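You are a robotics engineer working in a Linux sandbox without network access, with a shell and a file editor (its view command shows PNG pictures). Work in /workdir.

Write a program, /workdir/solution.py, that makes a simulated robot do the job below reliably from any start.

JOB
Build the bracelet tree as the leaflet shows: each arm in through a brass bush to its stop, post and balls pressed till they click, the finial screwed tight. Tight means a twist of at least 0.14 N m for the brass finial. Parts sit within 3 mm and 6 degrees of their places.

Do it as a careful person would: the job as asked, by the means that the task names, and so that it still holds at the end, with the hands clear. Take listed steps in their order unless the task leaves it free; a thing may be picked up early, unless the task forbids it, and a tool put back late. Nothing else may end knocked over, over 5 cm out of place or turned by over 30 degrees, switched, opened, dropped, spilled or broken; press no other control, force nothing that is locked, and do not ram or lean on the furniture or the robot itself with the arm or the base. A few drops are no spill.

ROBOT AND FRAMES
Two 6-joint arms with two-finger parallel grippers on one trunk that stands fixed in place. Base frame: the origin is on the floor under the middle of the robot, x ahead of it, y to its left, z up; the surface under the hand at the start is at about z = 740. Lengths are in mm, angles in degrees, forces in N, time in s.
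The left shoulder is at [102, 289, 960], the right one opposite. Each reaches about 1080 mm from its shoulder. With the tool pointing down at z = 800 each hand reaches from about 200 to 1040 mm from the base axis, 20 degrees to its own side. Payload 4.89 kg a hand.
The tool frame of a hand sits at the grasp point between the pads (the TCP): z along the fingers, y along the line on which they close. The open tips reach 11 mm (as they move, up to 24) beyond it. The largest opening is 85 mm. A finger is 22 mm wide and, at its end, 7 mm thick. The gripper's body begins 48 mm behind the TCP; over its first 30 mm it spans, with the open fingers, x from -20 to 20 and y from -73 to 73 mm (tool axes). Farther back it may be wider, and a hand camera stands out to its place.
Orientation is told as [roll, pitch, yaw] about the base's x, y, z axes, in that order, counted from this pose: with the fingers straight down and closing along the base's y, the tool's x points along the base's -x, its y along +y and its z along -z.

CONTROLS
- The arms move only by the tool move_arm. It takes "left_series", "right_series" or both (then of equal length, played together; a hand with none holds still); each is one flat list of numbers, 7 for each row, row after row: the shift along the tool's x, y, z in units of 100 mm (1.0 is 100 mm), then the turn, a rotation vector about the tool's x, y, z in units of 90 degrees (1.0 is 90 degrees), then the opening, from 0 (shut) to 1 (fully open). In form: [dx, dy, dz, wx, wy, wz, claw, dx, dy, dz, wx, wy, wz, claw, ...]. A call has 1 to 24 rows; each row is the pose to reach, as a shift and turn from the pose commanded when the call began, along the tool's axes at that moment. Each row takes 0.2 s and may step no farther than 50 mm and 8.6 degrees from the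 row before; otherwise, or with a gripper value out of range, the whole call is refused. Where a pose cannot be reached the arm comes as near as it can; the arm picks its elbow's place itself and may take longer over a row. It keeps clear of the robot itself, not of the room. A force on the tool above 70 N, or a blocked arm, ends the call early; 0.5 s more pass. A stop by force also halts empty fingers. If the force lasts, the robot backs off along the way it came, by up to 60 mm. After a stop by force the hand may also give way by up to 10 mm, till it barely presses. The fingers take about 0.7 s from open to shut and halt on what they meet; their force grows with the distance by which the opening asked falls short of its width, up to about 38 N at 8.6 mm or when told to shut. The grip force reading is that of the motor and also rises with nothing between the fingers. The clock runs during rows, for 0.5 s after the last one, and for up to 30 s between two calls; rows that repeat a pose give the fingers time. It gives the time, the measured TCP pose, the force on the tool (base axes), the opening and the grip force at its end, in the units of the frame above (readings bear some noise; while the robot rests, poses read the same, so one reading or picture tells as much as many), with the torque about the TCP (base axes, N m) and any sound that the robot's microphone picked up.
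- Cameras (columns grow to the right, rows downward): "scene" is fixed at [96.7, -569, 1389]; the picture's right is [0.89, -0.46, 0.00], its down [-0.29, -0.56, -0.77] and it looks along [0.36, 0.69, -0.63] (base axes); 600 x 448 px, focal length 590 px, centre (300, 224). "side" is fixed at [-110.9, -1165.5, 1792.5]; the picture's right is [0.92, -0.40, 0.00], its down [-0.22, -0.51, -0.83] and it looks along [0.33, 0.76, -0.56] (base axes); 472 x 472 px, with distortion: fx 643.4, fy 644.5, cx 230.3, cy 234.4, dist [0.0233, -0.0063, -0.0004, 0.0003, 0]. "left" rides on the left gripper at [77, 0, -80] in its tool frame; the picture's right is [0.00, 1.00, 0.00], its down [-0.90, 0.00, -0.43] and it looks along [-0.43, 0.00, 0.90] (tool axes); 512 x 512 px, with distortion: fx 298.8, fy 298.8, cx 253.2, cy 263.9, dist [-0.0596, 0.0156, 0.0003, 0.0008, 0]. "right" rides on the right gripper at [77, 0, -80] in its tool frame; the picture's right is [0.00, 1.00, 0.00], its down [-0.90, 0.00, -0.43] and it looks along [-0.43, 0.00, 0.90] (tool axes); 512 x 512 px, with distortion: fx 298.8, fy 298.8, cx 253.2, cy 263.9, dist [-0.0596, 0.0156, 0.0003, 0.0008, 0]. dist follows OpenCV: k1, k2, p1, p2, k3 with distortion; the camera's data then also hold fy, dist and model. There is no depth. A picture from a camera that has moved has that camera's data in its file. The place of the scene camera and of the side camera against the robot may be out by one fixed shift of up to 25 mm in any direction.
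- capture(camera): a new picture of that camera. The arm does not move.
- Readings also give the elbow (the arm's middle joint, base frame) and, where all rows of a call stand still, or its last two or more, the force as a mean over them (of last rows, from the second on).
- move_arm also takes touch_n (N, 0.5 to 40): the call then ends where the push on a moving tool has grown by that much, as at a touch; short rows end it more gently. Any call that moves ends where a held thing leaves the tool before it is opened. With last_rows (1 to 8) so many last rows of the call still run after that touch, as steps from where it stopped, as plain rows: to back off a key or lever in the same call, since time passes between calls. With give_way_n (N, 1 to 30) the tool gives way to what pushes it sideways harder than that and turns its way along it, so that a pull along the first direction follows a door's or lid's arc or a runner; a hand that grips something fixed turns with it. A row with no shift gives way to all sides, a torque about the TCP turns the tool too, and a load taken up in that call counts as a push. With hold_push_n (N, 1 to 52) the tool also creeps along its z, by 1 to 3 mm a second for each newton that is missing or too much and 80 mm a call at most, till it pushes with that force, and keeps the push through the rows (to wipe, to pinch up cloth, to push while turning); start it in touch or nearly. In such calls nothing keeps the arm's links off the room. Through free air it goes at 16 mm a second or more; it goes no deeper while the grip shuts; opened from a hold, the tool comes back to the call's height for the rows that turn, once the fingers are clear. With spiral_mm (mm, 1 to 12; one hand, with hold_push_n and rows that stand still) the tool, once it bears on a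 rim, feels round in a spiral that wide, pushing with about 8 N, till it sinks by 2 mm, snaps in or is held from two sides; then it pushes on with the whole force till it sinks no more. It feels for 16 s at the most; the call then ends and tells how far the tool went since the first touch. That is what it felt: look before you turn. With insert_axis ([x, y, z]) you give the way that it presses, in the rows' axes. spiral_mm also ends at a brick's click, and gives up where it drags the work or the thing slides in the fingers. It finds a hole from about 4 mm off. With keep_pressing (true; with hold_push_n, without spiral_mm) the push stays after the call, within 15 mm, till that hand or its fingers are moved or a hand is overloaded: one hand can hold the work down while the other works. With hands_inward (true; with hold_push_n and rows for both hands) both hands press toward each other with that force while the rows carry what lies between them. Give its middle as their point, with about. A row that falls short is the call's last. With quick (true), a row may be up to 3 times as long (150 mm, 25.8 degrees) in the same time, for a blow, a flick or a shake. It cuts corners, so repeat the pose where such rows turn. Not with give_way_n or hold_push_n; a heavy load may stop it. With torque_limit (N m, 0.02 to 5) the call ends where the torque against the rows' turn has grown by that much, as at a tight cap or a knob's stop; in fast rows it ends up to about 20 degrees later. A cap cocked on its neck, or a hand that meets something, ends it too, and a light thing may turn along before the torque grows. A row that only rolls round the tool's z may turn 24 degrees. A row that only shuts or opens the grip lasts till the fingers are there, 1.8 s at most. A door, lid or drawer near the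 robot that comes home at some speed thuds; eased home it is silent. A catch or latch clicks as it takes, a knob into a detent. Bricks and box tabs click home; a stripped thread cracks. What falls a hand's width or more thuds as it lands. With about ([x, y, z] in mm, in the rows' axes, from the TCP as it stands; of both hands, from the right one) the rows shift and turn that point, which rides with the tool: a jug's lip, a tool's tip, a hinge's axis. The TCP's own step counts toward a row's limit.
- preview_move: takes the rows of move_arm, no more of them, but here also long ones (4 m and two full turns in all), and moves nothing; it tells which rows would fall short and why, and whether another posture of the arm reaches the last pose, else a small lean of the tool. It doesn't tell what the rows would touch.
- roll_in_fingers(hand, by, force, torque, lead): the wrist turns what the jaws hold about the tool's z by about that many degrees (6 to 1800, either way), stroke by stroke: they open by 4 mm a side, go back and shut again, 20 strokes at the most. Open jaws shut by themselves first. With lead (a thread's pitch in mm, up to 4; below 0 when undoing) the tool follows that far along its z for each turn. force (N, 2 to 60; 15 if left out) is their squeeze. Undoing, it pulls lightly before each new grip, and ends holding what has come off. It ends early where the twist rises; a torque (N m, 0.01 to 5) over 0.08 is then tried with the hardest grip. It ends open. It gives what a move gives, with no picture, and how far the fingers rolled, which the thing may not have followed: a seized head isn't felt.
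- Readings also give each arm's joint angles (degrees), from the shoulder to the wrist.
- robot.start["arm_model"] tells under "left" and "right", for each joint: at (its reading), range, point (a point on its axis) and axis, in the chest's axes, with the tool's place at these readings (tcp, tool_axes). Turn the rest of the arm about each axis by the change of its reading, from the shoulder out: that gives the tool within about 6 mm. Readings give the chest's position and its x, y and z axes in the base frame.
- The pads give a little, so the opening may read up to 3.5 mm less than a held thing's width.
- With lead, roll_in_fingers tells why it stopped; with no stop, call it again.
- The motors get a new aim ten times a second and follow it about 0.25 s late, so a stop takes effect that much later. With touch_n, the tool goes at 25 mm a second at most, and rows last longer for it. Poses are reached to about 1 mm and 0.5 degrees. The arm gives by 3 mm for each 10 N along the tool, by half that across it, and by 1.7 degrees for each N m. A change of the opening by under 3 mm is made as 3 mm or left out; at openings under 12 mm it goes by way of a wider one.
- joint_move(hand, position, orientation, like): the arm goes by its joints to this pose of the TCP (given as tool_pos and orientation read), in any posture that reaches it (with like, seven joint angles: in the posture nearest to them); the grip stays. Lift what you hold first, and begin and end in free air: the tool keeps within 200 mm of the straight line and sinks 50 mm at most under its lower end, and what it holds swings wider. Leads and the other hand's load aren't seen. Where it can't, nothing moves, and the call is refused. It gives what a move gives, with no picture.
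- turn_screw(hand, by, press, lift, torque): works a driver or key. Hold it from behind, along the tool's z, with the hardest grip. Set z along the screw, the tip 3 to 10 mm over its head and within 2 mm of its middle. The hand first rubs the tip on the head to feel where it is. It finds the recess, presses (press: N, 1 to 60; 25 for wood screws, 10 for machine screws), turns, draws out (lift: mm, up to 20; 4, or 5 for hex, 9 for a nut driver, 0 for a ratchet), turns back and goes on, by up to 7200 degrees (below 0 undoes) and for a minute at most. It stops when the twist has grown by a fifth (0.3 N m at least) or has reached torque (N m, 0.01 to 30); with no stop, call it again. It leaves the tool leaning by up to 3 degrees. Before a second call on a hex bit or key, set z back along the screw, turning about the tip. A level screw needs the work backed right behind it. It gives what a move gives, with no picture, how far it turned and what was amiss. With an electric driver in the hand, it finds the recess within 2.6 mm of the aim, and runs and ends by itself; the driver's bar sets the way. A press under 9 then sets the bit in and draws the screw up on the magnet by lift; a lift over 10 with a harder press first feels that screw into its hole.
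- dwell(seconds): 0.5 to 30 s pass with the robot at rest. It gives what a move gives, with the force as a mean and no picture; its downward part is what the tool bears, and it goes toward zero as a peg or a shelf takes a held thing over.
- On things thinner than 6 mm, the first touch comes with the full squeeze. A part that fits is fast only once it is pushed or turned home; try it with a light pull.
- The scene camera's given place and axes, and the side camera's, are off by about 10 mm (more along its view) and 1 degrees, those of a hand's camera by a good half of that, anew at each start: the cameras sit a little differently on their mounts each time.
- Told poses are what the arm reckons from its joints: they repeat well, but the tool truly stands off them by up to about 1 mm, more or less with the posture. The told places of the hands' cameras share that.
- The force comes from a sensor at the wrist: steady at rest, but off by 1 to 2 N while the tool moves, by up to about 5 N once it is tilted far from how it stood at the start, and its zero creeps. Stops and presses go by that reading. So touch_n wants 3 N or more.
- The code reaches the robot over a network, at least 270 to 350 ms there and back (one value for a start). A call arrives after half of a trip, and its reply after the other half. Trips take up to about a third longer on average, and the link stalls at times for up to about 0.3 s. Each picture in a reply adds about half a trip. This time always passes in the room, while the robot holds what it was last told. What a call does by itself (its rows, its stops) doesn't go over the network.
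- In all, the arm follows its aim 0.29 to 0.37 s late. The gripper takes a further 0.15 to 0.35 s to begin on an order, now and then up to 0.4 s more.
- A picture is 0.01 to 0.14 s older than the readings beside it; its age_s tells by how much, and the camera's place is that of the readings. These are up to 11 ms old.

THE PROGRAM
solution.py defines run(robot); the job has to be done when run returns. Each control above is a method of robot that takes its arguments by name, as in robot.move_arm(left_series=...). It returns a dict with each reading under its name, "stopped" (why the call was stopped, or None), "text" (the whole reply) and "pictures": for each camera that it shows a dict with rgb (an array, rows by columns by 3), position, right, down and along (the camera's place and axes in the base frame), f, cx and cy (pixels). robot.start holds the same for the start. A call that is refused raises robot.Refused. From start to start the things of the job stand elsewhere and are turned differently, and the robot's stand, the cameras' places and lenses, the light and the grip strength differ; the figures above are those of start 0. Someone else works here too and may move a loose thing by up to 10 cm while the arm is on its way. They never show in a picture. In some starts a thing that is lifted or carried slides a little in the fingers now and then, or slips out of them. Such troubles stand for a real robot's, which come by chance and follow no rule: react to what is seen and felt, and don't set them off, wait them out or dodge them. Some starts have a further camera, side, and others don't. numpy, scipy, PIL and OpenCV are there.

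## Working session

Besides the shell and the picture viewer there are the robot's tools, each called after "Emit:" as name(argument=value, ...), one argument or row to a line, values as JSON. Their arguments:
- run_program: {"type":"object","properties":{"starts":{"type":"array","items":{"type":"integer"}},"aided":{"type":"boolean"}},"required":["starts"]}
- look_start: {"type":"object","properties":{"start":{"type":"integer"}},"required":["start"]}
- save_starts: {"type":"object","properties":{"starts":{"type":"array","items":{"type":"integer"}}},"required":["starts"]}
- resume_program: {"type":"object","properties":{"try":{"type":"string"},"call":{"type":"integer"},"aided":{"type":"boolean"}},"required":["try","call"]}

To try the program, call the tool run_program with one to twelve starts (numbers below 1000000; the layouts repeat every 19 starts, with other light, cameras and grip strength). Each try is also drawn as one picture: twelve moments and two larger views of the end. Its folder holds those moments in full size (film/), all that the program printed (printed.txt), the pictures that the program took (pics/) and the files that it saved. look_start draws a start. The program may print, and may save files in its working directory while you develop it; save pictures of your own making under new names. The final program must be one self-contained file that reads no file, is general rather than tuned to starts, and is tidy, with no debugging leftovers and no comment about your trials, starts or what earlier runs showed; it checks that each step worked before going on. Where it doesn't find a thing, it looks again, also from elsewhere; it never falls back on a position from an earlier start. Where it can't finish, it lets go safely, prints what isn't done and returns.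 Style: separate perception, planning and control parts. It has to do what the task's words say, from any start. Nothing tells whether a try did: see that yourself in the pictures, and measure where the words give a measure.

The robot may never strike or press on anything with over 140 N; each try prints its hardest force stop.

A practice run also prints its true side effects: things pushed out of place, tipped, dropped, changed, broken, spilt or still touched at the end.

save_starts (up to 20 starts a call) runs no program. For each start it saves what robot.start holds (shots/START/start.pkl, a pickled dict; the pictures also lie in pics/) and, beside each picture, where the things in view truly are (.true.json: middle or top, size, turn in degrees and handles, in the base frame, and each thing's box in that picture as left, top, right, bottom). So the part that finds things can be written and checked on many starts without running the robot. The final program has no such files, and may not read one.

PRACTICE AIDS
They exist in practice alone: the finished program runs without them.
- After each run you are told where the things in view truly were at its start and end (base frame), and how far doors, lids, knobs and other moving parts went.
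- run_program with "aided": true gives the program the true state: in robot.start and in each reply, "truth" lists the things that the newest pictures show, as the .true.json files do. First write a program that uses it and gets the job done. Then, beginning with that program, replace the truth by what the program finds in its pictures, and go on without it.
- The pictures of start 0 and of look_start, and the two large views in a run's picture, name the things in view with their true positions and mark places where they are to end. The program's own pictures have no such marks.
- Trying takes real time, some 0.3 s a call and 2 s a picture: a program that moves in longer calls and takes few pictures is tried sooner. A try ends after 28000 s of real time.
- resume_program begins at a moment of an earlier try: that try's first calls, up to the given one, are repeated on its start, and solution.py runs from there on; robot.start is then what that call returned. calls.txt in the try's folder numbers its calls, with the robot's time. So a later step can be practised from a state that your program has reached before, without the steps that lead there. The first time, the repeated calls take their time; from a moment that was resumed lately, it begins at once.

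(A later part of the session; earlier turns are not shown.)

```bash
cd /workdir && cat src/40_finding.py src/60_control.py
```

```text
# ----------------------------------------------------------------------------------------------
# Perception: the room and the loose parts
# ----------------------------------------------------------------------------------------------

LEAFLET_WIDTH, LEAFLET_TOP = 420.0, TABLE + 268


def find_leaflet(points):
    """The frame of the leaning sheet that holds most of the points: origin at its middle, x along
    it, z out of its front. None if there is no such sheet."""
    points = points[(points[:, 2] > TABLE + 25) & (points[:, 2] < LEAFLET_TOP)]
    if len(points) < 30:
        return None
    random, best = np.random.default_rng(0), np.zeros(len(points), bool)
    for a, b, c in points[random.integers(len(points), size=(400, 3))]:
        normal = unit(np.cross(b - a, c - a))
        near = (np.abs((points - a) @ normal) < 6) & (norm(points - a) < LEAFLET_WIDTH)
        if 0.15 < abs(normal[2]) < 0.85 and near.sum() > best.sum():
            best = near
    if best.sum() < 30:
        return None
    middle = points[best].mean(0)
    normal = np.linalg.svd(points[best] - middle, full_matrices=False)[2][2]
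    normal *= np.sign(normal[2])
    frame = pose(middle, axes(normal, np.cross(Z, normal)))
    across = np.percentile(place(inverse(frame), points[best])[:, 0], (0.5, 99.5)).mean()
    return frame @ pose((across, ((TABLE + LEAFLET_TOP) / 2 - middle[2]) / frame[2, 1], 0))


def leaflet_solids(leaflet):
    """The sheet and the prop behind it."""
    length, width = (LEAFLET_TOP - TABLE) / leaflet[2, 1], LEAFLET_WIDTH + 40
    top = place(leaflet, (0, length / 2, 0))
    prop = box((-25, 0, (TABLE - top[2]) / 2), (50, width, top[2] - TABLE))
    return (box((0, 0, -10), (width, length, 20)).at(leaflet)
            + prop.at(upright(top, azimuth_of(leaflet[:3, 2]))))


def level_grid(low, high, step, height):
    xs, ys = (np.arange(a, b, step) for a, b in zip(low, high))
    return np.stack(np.meshgrid(xs, ys, [height], indexing="ij"), -1)[:, :, 0]


class Room:
    """The table top's extent, and what stands on it, from where the views see the bare table."""

    CELL, TALLEST = 20, 280

    def __init__(self, views):
        self.views = views
        self.bare = [cv2.erode(v.likeness(GREEN), np.ones((3, 3))) * v.open_pixels(Solids())
                     for v in views]
        grid = level_grid((100, -1100), (1300, 1300), 5, TABLE)
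        seen = grid[ndimage.binary_opening(self._free(grid), iterations=3)][:, :2]
        if len(seen) < 2000:
            raise Setback("the table isn't seen")
        self.low, self.high = np.percentile(seen, (0.1, 99.9), axis=0)

    def _free(self, grid):
        return np.any([sample(bare, view.project(grid)) > 0.5
                       for view, bare in zip(self.views, self.bare)], 0)

    def walls(self):
        """Whatever lies beyond the table's far edge and ends counts as a wall."""
        (_, right), (far, left) = self.low, self.high
        return (box((far + 205, 0, 1000), (400, 4000, 2000))
                + box((0, left + 205, 1000), (4000, 400, 2000))
                + box((0, right - 205, 1000), (4000, 400, 2000)))

    def clutter(self, known):
        """Blocks over the places, away from the known solids, where something may stand."""
        ground = level_grid(self.low + 30, self.high - 20, self.CELL, TABLE)
        heights = np.full(ground.shape[:2], self.TALLEST)
        for height in (220, 160, 110, 60, 30, 0):
            heights[self._free(ground + Z * height)] = height
        for height in range(20, self.TALLEST, 40):
            gaps = known.distance(ground.reshape(-1, 3) + Z * height).min(0)
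            heights[gaps.reshape(heights.shape) < (60 if height == 20 else 35)] = 0
        heights = ndimage.maximum_filter(heights, 2, origin=-1)[::2, ::2]
        blocks = []
        for row, points in zip(heights, ground[::2, ::2] + self.CELL / 2 * (X + Y)):
            for height, run in itertools.groupby(zip(row, points), key=lambda cell: cell[0]):
                run = np.array([point for _, point in run])
                if height > 30:
                    size = (2 * self.CELL, 2 * self.CELL * len(run), height)
                    blocks.append(box(run.mean(0) + Z * height / 2, size))
        return union(blocks)


def lying(height):
    return pose(Z * (TABLE + height), axes(X, Y))


class Resting:
    """How a shape rests on the table: its pose at no yaw, the yaw after which its outline repeats,
    the poses that share that outline, and how far a first guess may be off."""

    def __init__(self, at, period, variants, doubt):
        self.pose, self.period, self.variants, self.doubt = at, period, variants, doubt


def _turns(*angles):
    return [upright((0, 0, 0), angle) for angle in angles]


def _both_ways(variants, length):
    return variants + [pose(Z * length, rotation(180 * Y)) @ variant for variant in variants]


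RESTING = {
    FOOT: Resting(pose(Z * (TABLE + FOOT_HEIGHT)), 1, _turns(*range(0, 90, 15)), [6, 6, 1, 0, 0, 8]),
    POST: Resting(lying(POST_SIDE / 2) @ pose(-Z * POST_HEIGHT / 2), 180,
                  _both_ways(_turns(0, 90, 180, 270), POST_HEIGHT), [4, 4, 6, 2, 2, 0]),
    COLLAR: Resting(pose(Z * TABLE), 90, _turns(0), [5, 5, 1, 0, 0, 5]),
    ARM: Resting(lying(24) @ pose(Z * 6), 180, _both_ways(_turns(0), -12), [4, 6, 6, 1.5, 2, 0]),
    BALL: Resting(pose(Z * (TABLE + 17), rotation(180 * Y)), 1, _turns(0), [5, 5, 1.5, 0, 0, 0]),
    FINIAL: Resting(pose(Z * (TABLE + 8)), 1, _turns(0), [5, 5, 1.5, 0, 0, 0]),
}


class Finder:
    """Looks for loose parts in an area of the table."""

    STEP = 2.5

    def __init__(self, views, low, high, screens):
        self.views, self.low, self.high = views, low, high
        self.open = [view.open_pixels(screens) for view in views]

    def _weights(self, points):
        """For each view, how well it sees the points: steeply, from near and unhindered."""
        weights = []
        for view, clear in zip(self.views, self.open):
            way = view.pose[:3, 3] - points
            steep = way[..., 2] / norm(way)
            weights.append(sample(clear, view.project(points)) * steep ** 8 * (400 / norm(way)) ** 2)
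        return np.array(weights)

    def _outline(self, solids, height):
        """A filter that answers to the solids' outline from above."""
        reach = self.STEP * math.ceil((norm(solids.frames[:, :2, 3]) + norm(solids.half)).max()
                                      / self.STEP + 4)
        grid = level_grid((-reach,) * 2, (reach + 1,) * 2, self.STEP, height)
        colours = solids.first_hit(Z * 1e5, unit(grid.reshape(-1, 3) - Z * 1e5))[1]
        colours = colours.reshape(grid.shape[:2])
        inside = colours == solids.colour[0]
        around = ndimage.binary_dilation(inside, iterations=3) & (colours == OTHER)
        return inside / inside.sum() - 1.5 * around / around.sum()

    def find(self, shape, count, others):
        """Fits for up to so many parts of a shape, away from the other solids."""
        resting = RESTING[shape]
        solids = shape.solids.at(resting.pose)
        height = place(resting.pose, shape.middle)[2] + (10 if shape is FOOT else 4)
        grid = level_grid(self.low, self.high, self.STEP, height)
        weights = self._weights(grid) + 1e-6
        plan = sum(w * sample(v.likeness(solids.colour[0]), v.project(grid))
                   for v, w in zip(self.views, weights)) / weights.sum(0)
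        yaws = np.arange(0, resting.period, 5)
        scores = np.array([cv2.filter2D(plan, -1, self._outline(solids.at(upright((0, 0, 0), yaw)),
                                                                height)) for yaw in yaws])
        score, fits = scores.max(0), []
        while len(fits) < count and score.max() > 0.25:
            cell = np.unravel_index(score.argmax(), score.shape)
            guess = upright(grid[cell] * (1, 1, 0), yaws[scores[:, *cell].argmax()]) @ resting.pose
            score[shape.solids.at(guess).distance(grid.reshape(-1, 3)).min(0).reshape(score.shape) < 14] = 0
            if len(others) and others.distance(grid[cell][None]).min() < 8:
                continue
            views = [self.views[i] for i in np.argsort(-weights[:, *cell])[:4]]
            fit = likeliest(shape, [guess @ v for v in resting.variants], resting.doubt, others, views)
            if fit.good and fit.support > 0.55:
                fits.append(fit)
                others += shape.solids.at(fit.pose)
        return fits


# ----------------------------------------------------------------------------------------------
# Control
# ----------------------------------------------------------------------------------------------

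FULL_OPENING = 85.0


class Link:
    """Passes calls to the robot and hands each reply to both hands."""

    def __init__(self, robot):
        self.robot, self.clicks = robot, 0
        self.hands = [Hand(name, self, robot.start) for name in HANDS]

    def call(self, control, **arguments):
        try:
            reply = getattr(self.robot, control)(**arguments)
        except self.robot.Refused as refusal:
            raise Setback(f"the robot refused a call ({refusal})") from refusal
        self.clicks += any(word in str(reply.get("heard", "")) for word in ("snap", "click"))
        for hand in self.hands:
            hand.read(reply)
        return reply

    def move(self, ways, **options):
        """Plays equally long lists of tool poses for one or both hands. False if it ended early."""
        reply = self.call("move_arm", **{f"{hand.name}_series": hand.rows(poses)
                                         for hand, poses in ways.items()}, **options)
        short = [hand for hand, poses in ways.items() if not reply["stopped"] and hand.lags(poses[-1])]
        for hand, poses in ways.items():
            hand.aim = hand.pose if reply["stopped"] or hand in short else poses[-1]
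        for hand in self.hands:
            hand.check_load()
        for hand in short:
            hand.bar(ways[hand][-1])
            raise Setback(f"the {hand.name} hand fell short")
        return not reply["stopped"]


class Hand(Limb):
    """One arm with its gripper and camera.

    aim: the pose that it was last told. way_out: poses that lead out of a tight place."""

    def __init__(self, name, link, start):
        super().__init__(name, np.add(start["chest position"], start["arm_model"][name]["point"][0]))
        self.link, self.camera = link, Camera(start["pictures"][name])
        self.force, self.way_out = np.zeros(3), []
        self.read(start)
        self.aim, self.claw = self.pose, min(self.opening / FULL_OPENING, 1.0)

    def read(self, reply):
        if f"{self.name}_tool_pos" in reply:
            turned = Rotation.from_euler("xyz", reply[f"{self.name}_orientation"], degrees=True)
            self.pose = pose(reply[f"{self.name}_tool_pos"], turned.as_matrix() @ leaning(0, 0))
            self.joints = np.delete(reply[f"{self.name}_joint angles"], 2)
            self.opening = float(np.clip(reply[f"{self.name}_opening"], 0, FULL_OPENING))
            self.force = np.array(reply[f"{self.name}_ft_force"], float)

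    def rows(self, poses):
        steps = inverse(self.aim) @ np.array(poses)
        return np.column_stack([steps[:, :3, 3] / 100, rotation_vector(steps[:, :3, :3]) / 90,
                                np.full(len(steps), self.claw)]).ravel().tolist()

    def lags(self, tool):
        """Whether the tool is farther from a pose than the force on it explains."""
        distance, angle = separation(self.pose, tool)
        return max(distance, 2 * angle) > 5 + 0.7 * norm(self.force)

    def bar(self, tool):
        joints = self.kinematics.inverse(tool)
        self.barred += [] if joints is None else [joints]

    def reaches(self, poses):
        """Asks the robot whether it can follow the poses, and bars the first that it can't."""
        poses = poses[::-math.ceil(len(poses) / 24)][::-1]
        reply = self.link.call("preview_move", **{f"{self.name}_series": self.rows(poses)})
        refused = re.search(r"fall short: row (\d+)", reply["text"])
        if refused:
            self.bar(poses[int(refused[1]) - 1])
        return not refused

    def follow(self, poses, **options):
        """Moves through tool poses. False if the move ended early."""
        while poses:
            count = next((i for i, p in enumerate(poses[:24]) if separation(self.aim, p)[1] > 110), 24)
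            if not self.link.move({self: poses[:count]}, **options):
                return False
            poses = poses[count:]
        return True

    def glide(self, goal, step=25.0, turn=6.0, **options):
        return self.follow(line(self.aim, goal, step, turn) + [goal], **options)

    def shift(self, way, step=25.0, **options):
        return self.glide(shifted(self.aim, way), step, **options)

    def rest(self):
        """Stands still for a moment. Returns the mean force."""
        self.follow([self.aim] * 3)
        return self.force

    def settle(self, goal):
        """Goes to a near pose in free air and corrects by the readings till it is there."""
        self.glide(goal, 10)
        for tolerance in (0.35, 0.4, 0.5, 0.6, 0.7):
            distance, angle = separation(self.pose, goal)
            if max(distance, angle) < tolerance or distance > 5:
                break
            self.follow([self.aim @ blend(np.eye(4), inverse(self.pose) @ goal, 0.6)] * 2)
        if separation(self.pose, goal)[0] > 2:
            raise Setback(f"the {self.name} hand doesn't come to its pose")

    def feed(self, way, distance, step, limit):
        """Advances in short steps, kept on its line by the readings, till the push has grown by
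        the limit or something clicks. Returns the growth of the push."""
        unloaded, start, clicks, push = self.rest(), self.position, self.link.clicks, 0.0
        count = math.ceil(distance / step)
        for _ in range(count):
            drift = self.position - start
            drift = (drift - way * (drift @ way)) * (norm(self.force - unloaded) < 1.5)
            self.follow([shifted(self.aim, way * distance / count - 0.6 * drift)] * 3)
            push = (unloaded - self.force) @ way
            if push > limit or self.link.clicks > clicks:
                break
        return push

    def slide(self, goal, step):
        """Slides a part along another to a pose. Where it snags, draws back and tries again a
        little to one side. False if it doesn't get there."""
        way = axes(goal[:3, 3] - self.aim[:3, 3], self.aim[:3, 1])
        for aside in (ORIGIN, *(size * axis for size in (0.7, -0.7, 1.3, -1.3) for axis in (X, Y))):
            end = shifted(goal, way @ aside)
            if aside is not ORIGIN:
                self.glide(shifted(end, -way[:, 2] * (norm(goal[:3, 3] - self.position) + 5)), 3)
            if self.glide(end, step, touch_n=5):
                return True
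        return False

    def ease_off(self):
        """Stops pressing on what it touches."""
        self.glide(self.pose, 4)

    def set_opening(self, opening):
        if abs(opening - self.claw * FULL_OPENING) > 2:
            self.claw = opening / FULL_OPENING
            self.follow([self.aim] * 3)

    def clamp(self, width):
        self.set_opening(0)
        if abs(self.opening - width) > 3.5:
            self.rest()
        if abs(self.opening - width) > 3.5:
            raise Setback(f"the {self.name} hand shut on {self.opening:.0f} mm instead of {width:.0f}")

    def hold(self, part):
        self.clamp(part.shape.width)
        part.attach(self)
        self.load = part

    def let_go(self, carrier=None):
        part, self.load = self.load, None
        part.attach(carrier)
        self.set_opening(OPENING[part.shape])

    def check_load(self):
        if self.load and self.opening < self.load.shape.width - 6:
            part, self.load = self.load, None
            part.attach(None)
            part.pose = shifted(part.pose, Z * (TABLE - part.position[2]))
            part.astray = True
            raise Setback(f"the {part.shape.name} slipped out of the {self.name} hand")

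    def withdraw(self):
        while self.way_out:
            self.glide(self.way_out.pop(0), 15)

    def look(self):
        picture = self.link.call("capture", camera=self.name)["pictures"][self.name]
        robot = union(hand.solids for hand in self.link.hands)
        return View(self.camera, told_camera_pose(picture), robot, picture["rgb"])


class Motion:
    """Planned moves through free air."""

    def __init__(self, world):
        self.world, self.random = world, np.random.default_rng(0)

    def travel(self, hand, goal):
        hand.withdraw()
        for _ in range(5):
            if max(separation(hand.pose, goal)) < 2.5:
                return
            poses = self.world.planner(hand).path(hand.joints, goal, self.random)
            if poses is None:
                break
            poses = line(hand.aim, poses[0], 40)[:-1] + poses
            if hand.reaches(poses):
                if not hand.follow(poses):
                    raise Setback(f"the {hand.name} hand met something on its way")
                if max(separation(hand.pose, goal)) > 2.5:
                    hand.aim = hand.pose
        raise Setback(f"no free way for the {hand.name} hand")

    def park(self, hand):
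        self.travel(hand, self.world.parking(hand))


def press_together(holder, presser, way, limit):
    """One hand pushes along the way while the other keeps its place against it, till something
    clicks or the push has grown by the limit. True at a click."""
    link, start, unloaded = holder.link, holder.position, presser.rest()
    clicks, push = link.clicks, 0.0
    for _ in range(24):
        lag = (holder.position - start) @ way + (1.1 if push > 2 else 0)
        link.move({holder: [shifted(holder.aim, -lag * way)] * 3,
                   presser: [shifted(presser.aim, 1.1 * way)] * 3})
        push = (unloaded - presser.force) @ way
        if link.clicks > clicks or push > limit:
            break
    link.move({hand: line(hand.aim, hand.pose, 1e3) * 3 for hand in (holder, presser)})
    return link.clicks > clicks
```

```bash
cd /workdir && cat src/50_planning.py
```

```text
# ----------------------------------------------------------------------------------------------
# Planning: clearance and paths
# ----------------------------------------------------------------------------------------------

STAND = (box((10, 0, 397), (320, 1120, 800)) + rod((-60, 0, 790), (-60, 0, 1750), 70)
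         + rod((-40, 0, 1400), (-40, 0, 1750), 125))
HOME_JOINTS = np.array([0, 0, 110, 110, 90, 0])
TABLE_TOP = box((1000, 0, TABLE - 200), (2000, 4000, 400))


def _link_spheres():
    """Spheres that fill an arm's links: weights of the skeleton's points, and radii."""
    weights, radii = [], []
    for first, count, radius in ((1, 6, 56), (2, 2, 72), (3, 8, 48), (4, 4, 54), (5, 4, 54)):
        for share in np.linspace(0, 1, count):
            weights.append((1 - share) * np.eye(7)[first] + share * np.eye(7)[first + 1])
            radii.append(radius)
    return np.array(weights), np.array(radii)


def _segment_distance(points, a, b):
    way = (b - a)[:, None]
    offsets = points - a[:, None]
    share = np.clip((offsets * way).sum(-1) / (way * way).sum(-1), 0, 1)
    return norm(offsets - share[..., None] * way)


class Planner:
    """Clearance and paths of one arm among obstacles, given what is fixed to its tool."""

    LINK_WEIGHTS, LINK_RADII = _link_spheres()
    LEVERS = np.radians([750, 750, 600, 380, 300, 160])
    GROUP, FAR, ROOM, SELF_MARGIN = 8, 45.0, 26.0, 22.0

    def __init__(self, limb, carried, obstacles):
        self.kinematics, self.barred, self.obstacles = limb.kinematics, limb.barred, obstacles
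        spheres = carried.spheres()
        self.spheres = np.pad(spheres, ((0, -len(spheres) % self.GROUP), (0, 0)), "edge")
        self.radii = np.concatenate([self.LINK_RADII, self.spheres[:, 3]])

    def clearance(self, joints):
        """The least gap (mm) for each row of joint angles; FAR at the most."""
        tools, skeleton = self.kinematics.forward(joints)
        hand = self.spheres[:, :3] @ tools[:, :3, :3].transpose(0, 2, 1) + tools[:, None, :3, 3]
        points = np.concatenate([self.LINK_WEIGHTS @ skeleton, hand], 1)
        groups = points.reshape(len(points), -1, self.GROUP, 3)
        radii = self.radii.reshape(-1, self.GROUP)
        centres = groups.mean(2)
        bounds = (norm(groups - centres[:, :, None]) + radii).max(2)
        rough = self.obstacles.distance(centres.reshape(-1, 3)).reshape(-1, *bounds.shape) - bounds
        solid, row, group = np.nonzero(rough < self.FAR)
        gaps = np.full(len(points), self.FAR)
        fine = self.obstacles[solid].distance(groups[row, group]) - radii[group]
        np.minimum.at(gaps, row, fine.min(1))
        for barred in self.barred:
            gaps = np.minimum(gaps, self.length(joints, barred) - 30)
        return np.where(self._own_gap(hand, skeleton) < self.SELF_MARGIN, -self.FAR, gaps)

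    def _own_gap(self, hand, skeleton):
        shoulder = skeleton[:, 0]
        links = [(shoulder - 165 * Z, shoulder + 30 * Z, 72), (shoulder, skeleton[:, 1], 70),
                 (skeleton[:, 1], skeleton[:, 2], 52), (skeleton[:, 3], skeleton[:, 4], 42)]
        return np.min([(_segment_distance(hand, a, b) - self.spheres[:, 3]).min(1) - radius
                       for a, b, radius in links], 0)

    def ease(self, tools, tight=()):
        """How easily the arm takes all these tool poses: the least gap in mm, or less near a
        joint's limit. Below zero where it can't. Tight poses are meant to be near the table."""
        joints = []
        for tool in [*tools, *tight]:
            joints.append(self.kinematics.inverse(tool))
            if not self.kinematics.allows(joints[-1]):
                return -math.inf
        spare = np.minimum(joints - self.kinematics.LOW, self.kinematics.HIGH - joints).min()
        gaps = self.clearance(np.array(joints))
        gaps[len(tools):] *= 8
        return min(gaps.min(), 12 + spare)

    @classmethod
    def length(cls, a, b):
        return norm((b - a) * cls.LEVERS)

    def _reach(self, a, b, margin):
        """The last free joint angles on the way from a to b; b itself if all are free."""
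        steps = np.linspace(a, b, 2 + int(self.length(a, b) / 12))
        for first in range(1, len(steps), 16):
            blocked = np.flatnonzero(self.clearance(steps[first:first + 16]) < margin)
            if len(blocked):
                return steps[max(first + blocked[0] - 2, 0)]
        return b

    def _connect(self, start, goal, margin, random):
        trees = [[[start]], [[goal]]]
        for attempt in range(240):
            aim = start + random.random() * (goal - start) - np.array([0, 8, 8, 0, 0, 0])
            aim += random.normal(size=6) * (10 + attempt / 6) * np.array([1, 0.6, 0.7, 1, 1, 1.5])
            aim = np.clip(aim, self.kinematics.LOW, self.kinematics.HIGH)
            branches = []
            for tree in trees[::1 if attempt % 2 else -1]:
                nearest = min(tree, key=lambda branch: self.length(branch[-1], aim))
                aim = self._reach(nearest[-1], aim, margin)
                branches.append(nearest + [aim])
                tree.append(branches[-1])
            if branches[0][-1] is branches[1][-1]:
                joined = branches[0] + branches[1][-2::-1]
                return joined if joined[0] is start else joined[::-1]
        return None

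    def _shortened(self, corners, margin):
        corners = [q for a, b in zip(corners, corners[1:])
                   for q in np.linspace(a, b, 3, endpoint=False)] + corners[-1:]
        kept, index = corners[:1], 0
        while index < len(corners) - 1:
            index = next((i for i in range(len(corners) - 1, index + 1, -1)
                          if self._reach(kept[-1], corners[i], margin) is corners[i]), index + 1)
            kept.append(corners[index])
        return kept

    def _way_clear(self, joints, random):
        """Corners of a short way from these joint angles out to where there is room."""
        corners = [joints]
        for _ in range(4):
            gap = self.clearance(corners[-1][None])[0]
            if gap > self.ROOM:
                break
            aims = corners[-1] + 36 * unit(random.normal(size=(60, 6))) / self.LEVERS
            aims = np.clip(aims, self.kinematics.LOW, self.kinematics.HIGH)
            gaps = np.array([self.clearance(q) for q in np.linspace(corners[-1], aims, 4)[1:]])
            gains = (gaps[-1] - gap) * (gaps.min(0) > gap - 0.5)
            if gains.max() < 2:
                break
            corners.append(aims[gains.argmax()])
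        return corners

    def path(self, start, tool, random):
        """Tool poses from the start's joint angles to a tool pose, or None if no way is found."""
        goal = self.kinematics.inverse(tool)
        if not self.kinematics.allows(goal):
            return None
        ends = self.clearance(np.array([start, goal]))
        if ends[1] < 0:
            return None
        if self._reach(start, goal, np.clip(ends.min() - 1.5, 5, self.ROOM)) is goal:
            return self._poses([start, goal])
        out, back = self._way_clear(start, random), self._way_clear(goal, random)
        ends = self.clearance(np.array([out[-1], back[-1]]))
        for wanted in (self.ROOM, self.ROOM / 2):
            margin = max(min(wanted, ends.min() - 1.5), 2)
            corners = [out[-1], back[-1]]
            if self._reach(*corners, margin) is not back[-1]:
                corners = self._connect(*corners, margin, random)
            if corners:
                corners = self._shortened(self._shortened(corners, margin)[::-1], margin)
                return self._poses(out[:-1] + corners[::-1] + back[-2::-1])
        return None

    def _poses(self, corners):
        poses = []
        for a, b in zip(corners, corners[1:]):
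            for count in itertools.count(1 + int(self.length(a, b) / 80)):
                leg = self.kinematics.forward(np.linspace(a, b, count + 1))[0]
                shift = norm(np.diff(leg[:, :3, 3], axis=0)).max()
                turn = norm(rotation_vector(leg[:-1, :3, :3].transpose(0, 2, 1) @ leg[1:, :3, :3]))
                if shift < 36 and turn.max() < 6.5:
                    break
            poses += [*leg[1:], leg[-1]]
        return poses


class World:
    """The room, the parts and both arms, as far as they are known."""

    def __init__(self, limbs):
        self.limbs, self.parts = limbs, []
        self.room, self.litter_height = Solids(), 35.0

    def other(self, limb):
        return next(other for other in self.limbs if other is not limb)

    def loose(self, shape):
        return [part for part in self.parts if part.shape is shape and part.carrier is None]

    def part_solids(self, without=()):
        return union(part.solids for part in self.parts if part not in without)

    def obstacles(self, without=(), low=False):
        """The room and the parts. Unless the move is a low one, what litters the table too."""
        litter = Solids() if low else TABLE_TOP.at(pose((260, 0, self.litter_height)))
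        return STAND + TABLE_TOP + litter + self.room + self.part_solids(without)

    def parking(self, limb):
        """The tool pose at which an arm stands aside."""
        planner = Planner(limb, gripper_solids(85), self.obstacles([limb.load]))
        tools = [pose((x, limb.kinematics.side * y, 1170), leaning(0, 0))
                 for x, y in ((330, 560), (330, 480), (340, 400), (360, 330), (380, 260))]
        return max(tools, key=lambda tool: min(planner.ease([tool]), 22))

    def planner(self, limb):
        """For a free move of an arm as it is now."""
        carried, other = gripper_solids(round(limb.opening)), self.other(limb)
        if limb.load:
            carried += limb.load.shape.solids.at(limb.load.offset)
        solids = other.solids
        return Planner(limb, carried, self.obstacles([limb.load]) + solids[:4].grown(25) + solids[4:])

    def close_planner(self, limb, opening, without):
        """For a gripper's work at some parts, while the other arm stands aside."""
        other = self.other(limb)
        links = other.kinematics.link_solids(other.kinematics.inverse(self.parking(other)))
        return Planner(limb, gripper_solids(opening), self.obstacles(without, True) + links.grown(30))

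    def subject(self, part, doubt, pivot=None, focus=1000.0):
        return Subject(part.shape, part.pose, doubt, self.part_solids([part]), pivot, focus)


# ----------------------------------------------------------------------------------------------
# Planning: where to look from
# ----------------------------------------------------------------------------------------------


def looking(target, distance, azimuth, elevation, roll=0.0):
    """The tool pose whose camera looks at the target along the azimuth, down by the elevation."""
    along = heading(azimuth) * math.cos(math.radians(elevation)) - Z * math.sin(math.radians(elevation))
    matrix = axes(along, heading(azimuth + 90)) @ rotation(Z * roll)
    return pose(target - distance * along, matrix) @ inverse(CAMERA_MOUNT)


def first_within_reach(planner, tools, margin=22):
    return next((tool for tool in tools if planner.ease([tool]) > margin), None)


def in_travel_order(planner, joints, tools):
    left, ordered = [(planner.kinematics.inverse(tool), tool) for tool in tools], []
    while left:
        joints, tool = left.pop(np.argmin([planner.length(joints, q) for q, _ in left]))
        ordered.append(tool)
    return ordered


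def survey_poses(planner, limb):
    """High views that cover the table on an arm's side and in the middle."""
    side, tools = limb.kinematics.side, []
    for x, y, azimuth, elevation in ((430, 620, 80, 54), (640, 660, 55, 47), (700, 440, 22, 55),
                                     (420, 280, -15, 85), (400, 0, 10, 85), (700, 0, -25, 58),
                                     (700, 220, 0, 58)):
        target = np.array([x, side * y, TABLE])
        tools.append(first_within_reach(planner, (
            looking(target, distance, side * (azimuth - swing), elevation - drop)
            for drop in (0, 10) for swing in (0, 25, -25) for distance in (490, 540, 590))))
    return [tool for tool in tools if tool is not None]


def calibration_poses(planner, limb, leaflet, count=6):
    """Close views of the leaflet that differ as much as can be in direction and roll."""
    facing = azimuth_of(-leaflet[:3, 2])
    options = [first_within_reach(planner, (
        looking(leaflet[:3, 3], distance, facing + swing, elevation, roll)
        for distance in (300, 360, 420, 480, 540)))
        for swing in (0, -16, 16, -32, 32) for elevation in (50, 35, 62) for roll in (0, -65, 65)]
    options = [tool for tool in options if tool is not None]
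    chosen = options[:1]
    while len(chosen) < min(count, len(options)):
        chosen.append(max(options, key=lambda tool: min(
            angle_between(tool[:3, 2], other[:3, 2]) + 0.3 * separation(tool, other)[1]
            for other in chosen)))
    return in_travel_order(planner, limb.joints, chosen)


def overhead_poses(planner, centre):
    """Views that cover the table around a point."""
    tools = [first_within_reach(planner, (
        looking(np.array([*centre[:2], TABLE]), distance, azimuth + swing, elevation)
        for distance in (400, 470, 540) for elevation in elevations for swing in (0, 25, -25)))
        for azimuth, elevations in ((0, (85, 75, 65)), (55, (65, 55, 45)), (-55, (65, 55, 45)))]
    return [tool for tool in tools if tool is not None]


def poses_around(planner, target, distances=(185, 250)):
    tools = [first_within_reach(planner, (looking(target, distance, azimuth, elevation, roll)
                                          for roll in (0, 45, -45, 90, -90)))
             for distance in distances for azimuth in range(-160, 161, 20)
             for elevation in (14, 34, 56)]
    return [tool for tool in tools if tool is not None]


def poses_beside(planner, tool):
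    """A tool pose shifted aside, up and back, but not turned."""
    side, back = tool[:3, 1], np.cross(Z, tool[:3, 1])
    tools = [shifted(tool, aside * side + up * Z + behind * back)
             for aside in (-90, -65, -45, 45, 65, 90) for up in (0, 25, 50) for behind in (0, 25)]
    return [tool for tool in tools if planner.ease([tool]) > 12]


def telling_pair(hand, other, tools, subjects, known, random):
    """The two tool poses whose views, with the known ones, tell most about the subjects, unless
    others that tell nearly as much lie much nearer."""
    gripper, rest = gripper_solids(round(hand.opening)), other.solids
    views = [View(hand.camera, tool @ CAMERA_MOUNT, gripper.at(tool) + rest) for tool in tools]
    first, second = np.triu_indices(len(tools), 1)
    cost = np.zeros(len(first))
    for subject in subjects:
        gains = np.array([subject.information(view) for view in views])
        gains *= random.uniform(0.6, 1, (len(tools), 1, 1))
        base = np.diag(subject.stiffness) + sum(0.5 * subject.information(view) for view in known)
        spread = np.linalg.inv(base + gains[first] + gains[second])
        cost += np.einsum("nii,i->n", spread, [1, 1, 1, 0.3, 0.3, 0.1])
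    joints = np.array([hand.kinematics.inverse(tool) for tool in tools])
    away = Planner.length(hand.joints, joints)
    cost *= 3000 + away[first] + away[second] + Planner.length(joints[first], joints[second])
    return [tools[first[cost.argmin()]], tools[second[cost.argmin()]]]


# ----------------------------------------------------------------------------------------------
# Planning: grasps, seats and the tree's bearing
# ----------------------------------------------------------------------------------------------

OPENING = {POST: 58, COLLAR: 66, ARM: 29, BALL: 42, FINIAL: 47}
HOVER = 75.0
ARM_GRIP, ARM_DEPTH = -33.7, 55.0
BALL_IN_TOOL = np.array([-5.7, 0, 18.7])
FINIAL_GRIP = 25.5


def backed(tool, distance):
    return tool @ pose(-distance * Z)


def grasps(part):
    """Tool poses that grasp a loose part so that it can go to its seat."""
    at, shape = part.pose, part.shape
    along = azimuth_of(at[:3, 2])
    if shape is POST:
        x, y, _ = place(at, 103 * Z)
        return [pose((x, y, TABLE + height), leaning(along, -lean))
                for lean, height in ((45, 27), (35, 28), (25, 28.5), (15, 28))]
    if shape is COLLAR:
        return [pose(part.position + 25.5 * Z - 7 * heading(azimuth), leaning(azimuth, 45))
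                for azimuth in azimuth_of(at[:3, 0]) + np.arange(0, 360, 90)]
    if shape is ARM:
        x, y, z = place(at, ARM_GRIP * Z)
        return [pose((x, y, max(z + 14, TABLE + 26)), leaning(along, 0))]
    if shape is BALL:
        return [pose(part.position, leaning(azimuth, -45)) @ pose(-BALL_IN_TOOL)
                for azimuth in range(-180, 180, 15)]
    return [pose(part.position + FINIAL_GRIP * Z, leaning(azimuth, 0))
            for azimuth in range(-90, 91, 15)]


def nearest_seat(seat, part):
    """The seat, turned about its z to where the part fits with the least turn."""
    turn = azimuth_of(seat[:3, :3].T @ part.pose[:3, 0])
    period = part.shape.period
    return seat @ upright((0, 0, 0), turn - wrap(turn, period) if period else turn)


def seat_ease(planner, hold, seat, rise):
    """How easily a part, held so, comes down onto a seat from that high and is left there."""
    tools = [shifted(seat, Z * height) @ inverse(hold) for height in (rise, rise / 2, 0)]
    return planner.ease(tools + [backed(tools[-1], 70)])


def choose_grasp(world, limbs, parts, seats=(), rise=0.0, target=None):
    """The first of the parts that can be taken, with the arm and the grasp that take it most
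    easily and then bring it to one of the seats."""
    for part in parts:
        options = _grasp_options(world, limbs, part, seats, rise, target)
        if options:
            return part, *max(options, key=lambda option: option[0])[1:]
    raise Setback(f"the {parts[0].shape.name} can't be grasped where it lies")


def _grasp_options(world, limbs, part, seats, rise, target):
    options = []
    for limb in limbs:
        picker = world.close_planner(limb, OPENING[part.shape], [part])
        placer = world.close_planner(limb, OPENING[part.shape], [part, target])
        for tool in grasps(part):
            ease = picker.ease([shifted(tool, Z * height) for height in (HOVER, 30)], [tool])
            ease = min(ease, max((seat_ease(placer, inverse(tool) @ part.pose, seat, rise)
                                  for seat in seats), default=ease))
            if ease > 2:
                effort = picker.length(HOME_JOINTS, limb.kinematics.inverse(tool))
                options.append((min(ease, 25) - effort / 150, limb, tool))
    return options


def hole_seat(hole):
    """An arm's pose at its stop, in the post's frame."""
    normal, height = hole
    return pose(Z * height, axes(-normal, Z))


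def inserting(seat, depth):
    """The tool pose that holds an arm with its pin that deep in the post."""
    point = place(seat, Z * (ARM_GRIP - PIN_TIP - POST_SIDE / 2 + depth))
    return pose(point + 14 * Z, leaning(azimuth_of(seat[:3, 2]), 0))


def pushing(knob, way):
    """The tool pose whose shut fingers touch a knob from behind."""
    return pose(knob, leaning(azimuth_of(way), 28)) @ pose((11 + KNOB_RADIUS, 0, -15))


def clamping(knob, way):
    return pose(knob, leaning(azimuth_of(way), 50)) @ pose(-12 * Z)


def pressing(seat):
    """The tool pose that holds a ball at its place on an arm."""
    return (pose(place(seat, Z * PIN_TIP), leaning(azimuth_of(-seat[:3, 2]), 45))
            @ pose(-BALL_IN_TOOL))


def choose_bearing(world, tree, holes, knob_hand, ball_hand=None):
    """The turn of the tree after which the hands work best at these holes; 0 if none is needed."""
    post, side = tree[0], knob_hand.kinematics.side
    planners = [world.close_planner(limb, 42, tree) for limb in (knob_hand, ball_hand) if limb]

    def ease(turn):
        tools = [[], []]
        for hole in holes:
            seat = post.pose @ upright((0, 0, 0), turn) @ hole_seat(hole)
            knob, way = place(seat, KNOB * Z), seat[:3, 2]
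            tools[0] += [pushing(knob - out * way, way) for out in (0, 60)]
            if ball_hand:
                tools[0] += [backed(clamping(knob, way), back) for back in (0, 65)]
                tools[1] += [shifted(pressing(seat), out * way + up * Z)
                             for out, up in ((0, 0), (50, 0), (50, 30))]
            else:
                tools[0] += [inserting(seat, depth) for depth in (-50, ARM_DEPTH)]
        return min(planner.ease(poses) for planner, poses in zip(planners, tools))

    facing = azimuth_of(post.pose[:3, :3] @ holes[0][0])
    if 55 < side * facing < 115 and ease(0) > 20:
        return 0.0
    options = [(min(ease(wrap(side * azimuth - facing)), 30) - abs(azimuth - 85) / 8, azimuth)
               for azimuth in range(25, 156, 6)]
    turn = wrap(side * max(options)[1] - facing)
    if ease(turn) < 5:
        raise Setback("the hands can't reach the tree from any side")
    return turn


def choose_turning_grasp(world, tree, turn):
    """The arm and the side of the post's top from which the tree is turned most easily."""
    options = []
    for limb in world.limbs:
        planner = world.close_planner(limb, 52, tree)
        for side, lean in itertools.product((0, 180), (0, 12)):
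            tools = [turning(tree[0].pose @ upright((0, 0, 0), angle), side, lean)
                     for angle in np.linspace(0, turn, 5)]
            ease = planner.ease(tools + [shifted(tool, Z * HOVER) for tool in tools[::4]])
            rolls = [limb.kinematics.inverse(tool)[5] for tool in tools] if ease > 5 else [0, 360]
            if np.abs(np.diff(rolls)).max() < 90:
                options.append((min(ease, 30) - lean - np.abs(rolls).max() / 20, limb, side, lean))
    if not options:
        raise Setback("no hand can turn the tree")
    return max(options, key=lambda option: option[0])[1:]


def turning(post, side, lean):
    return pose(place(post, Z * (POST_HEIGHT + 2)), leaning(azimuth_of(post[:3, 0]) + side, lean))
```

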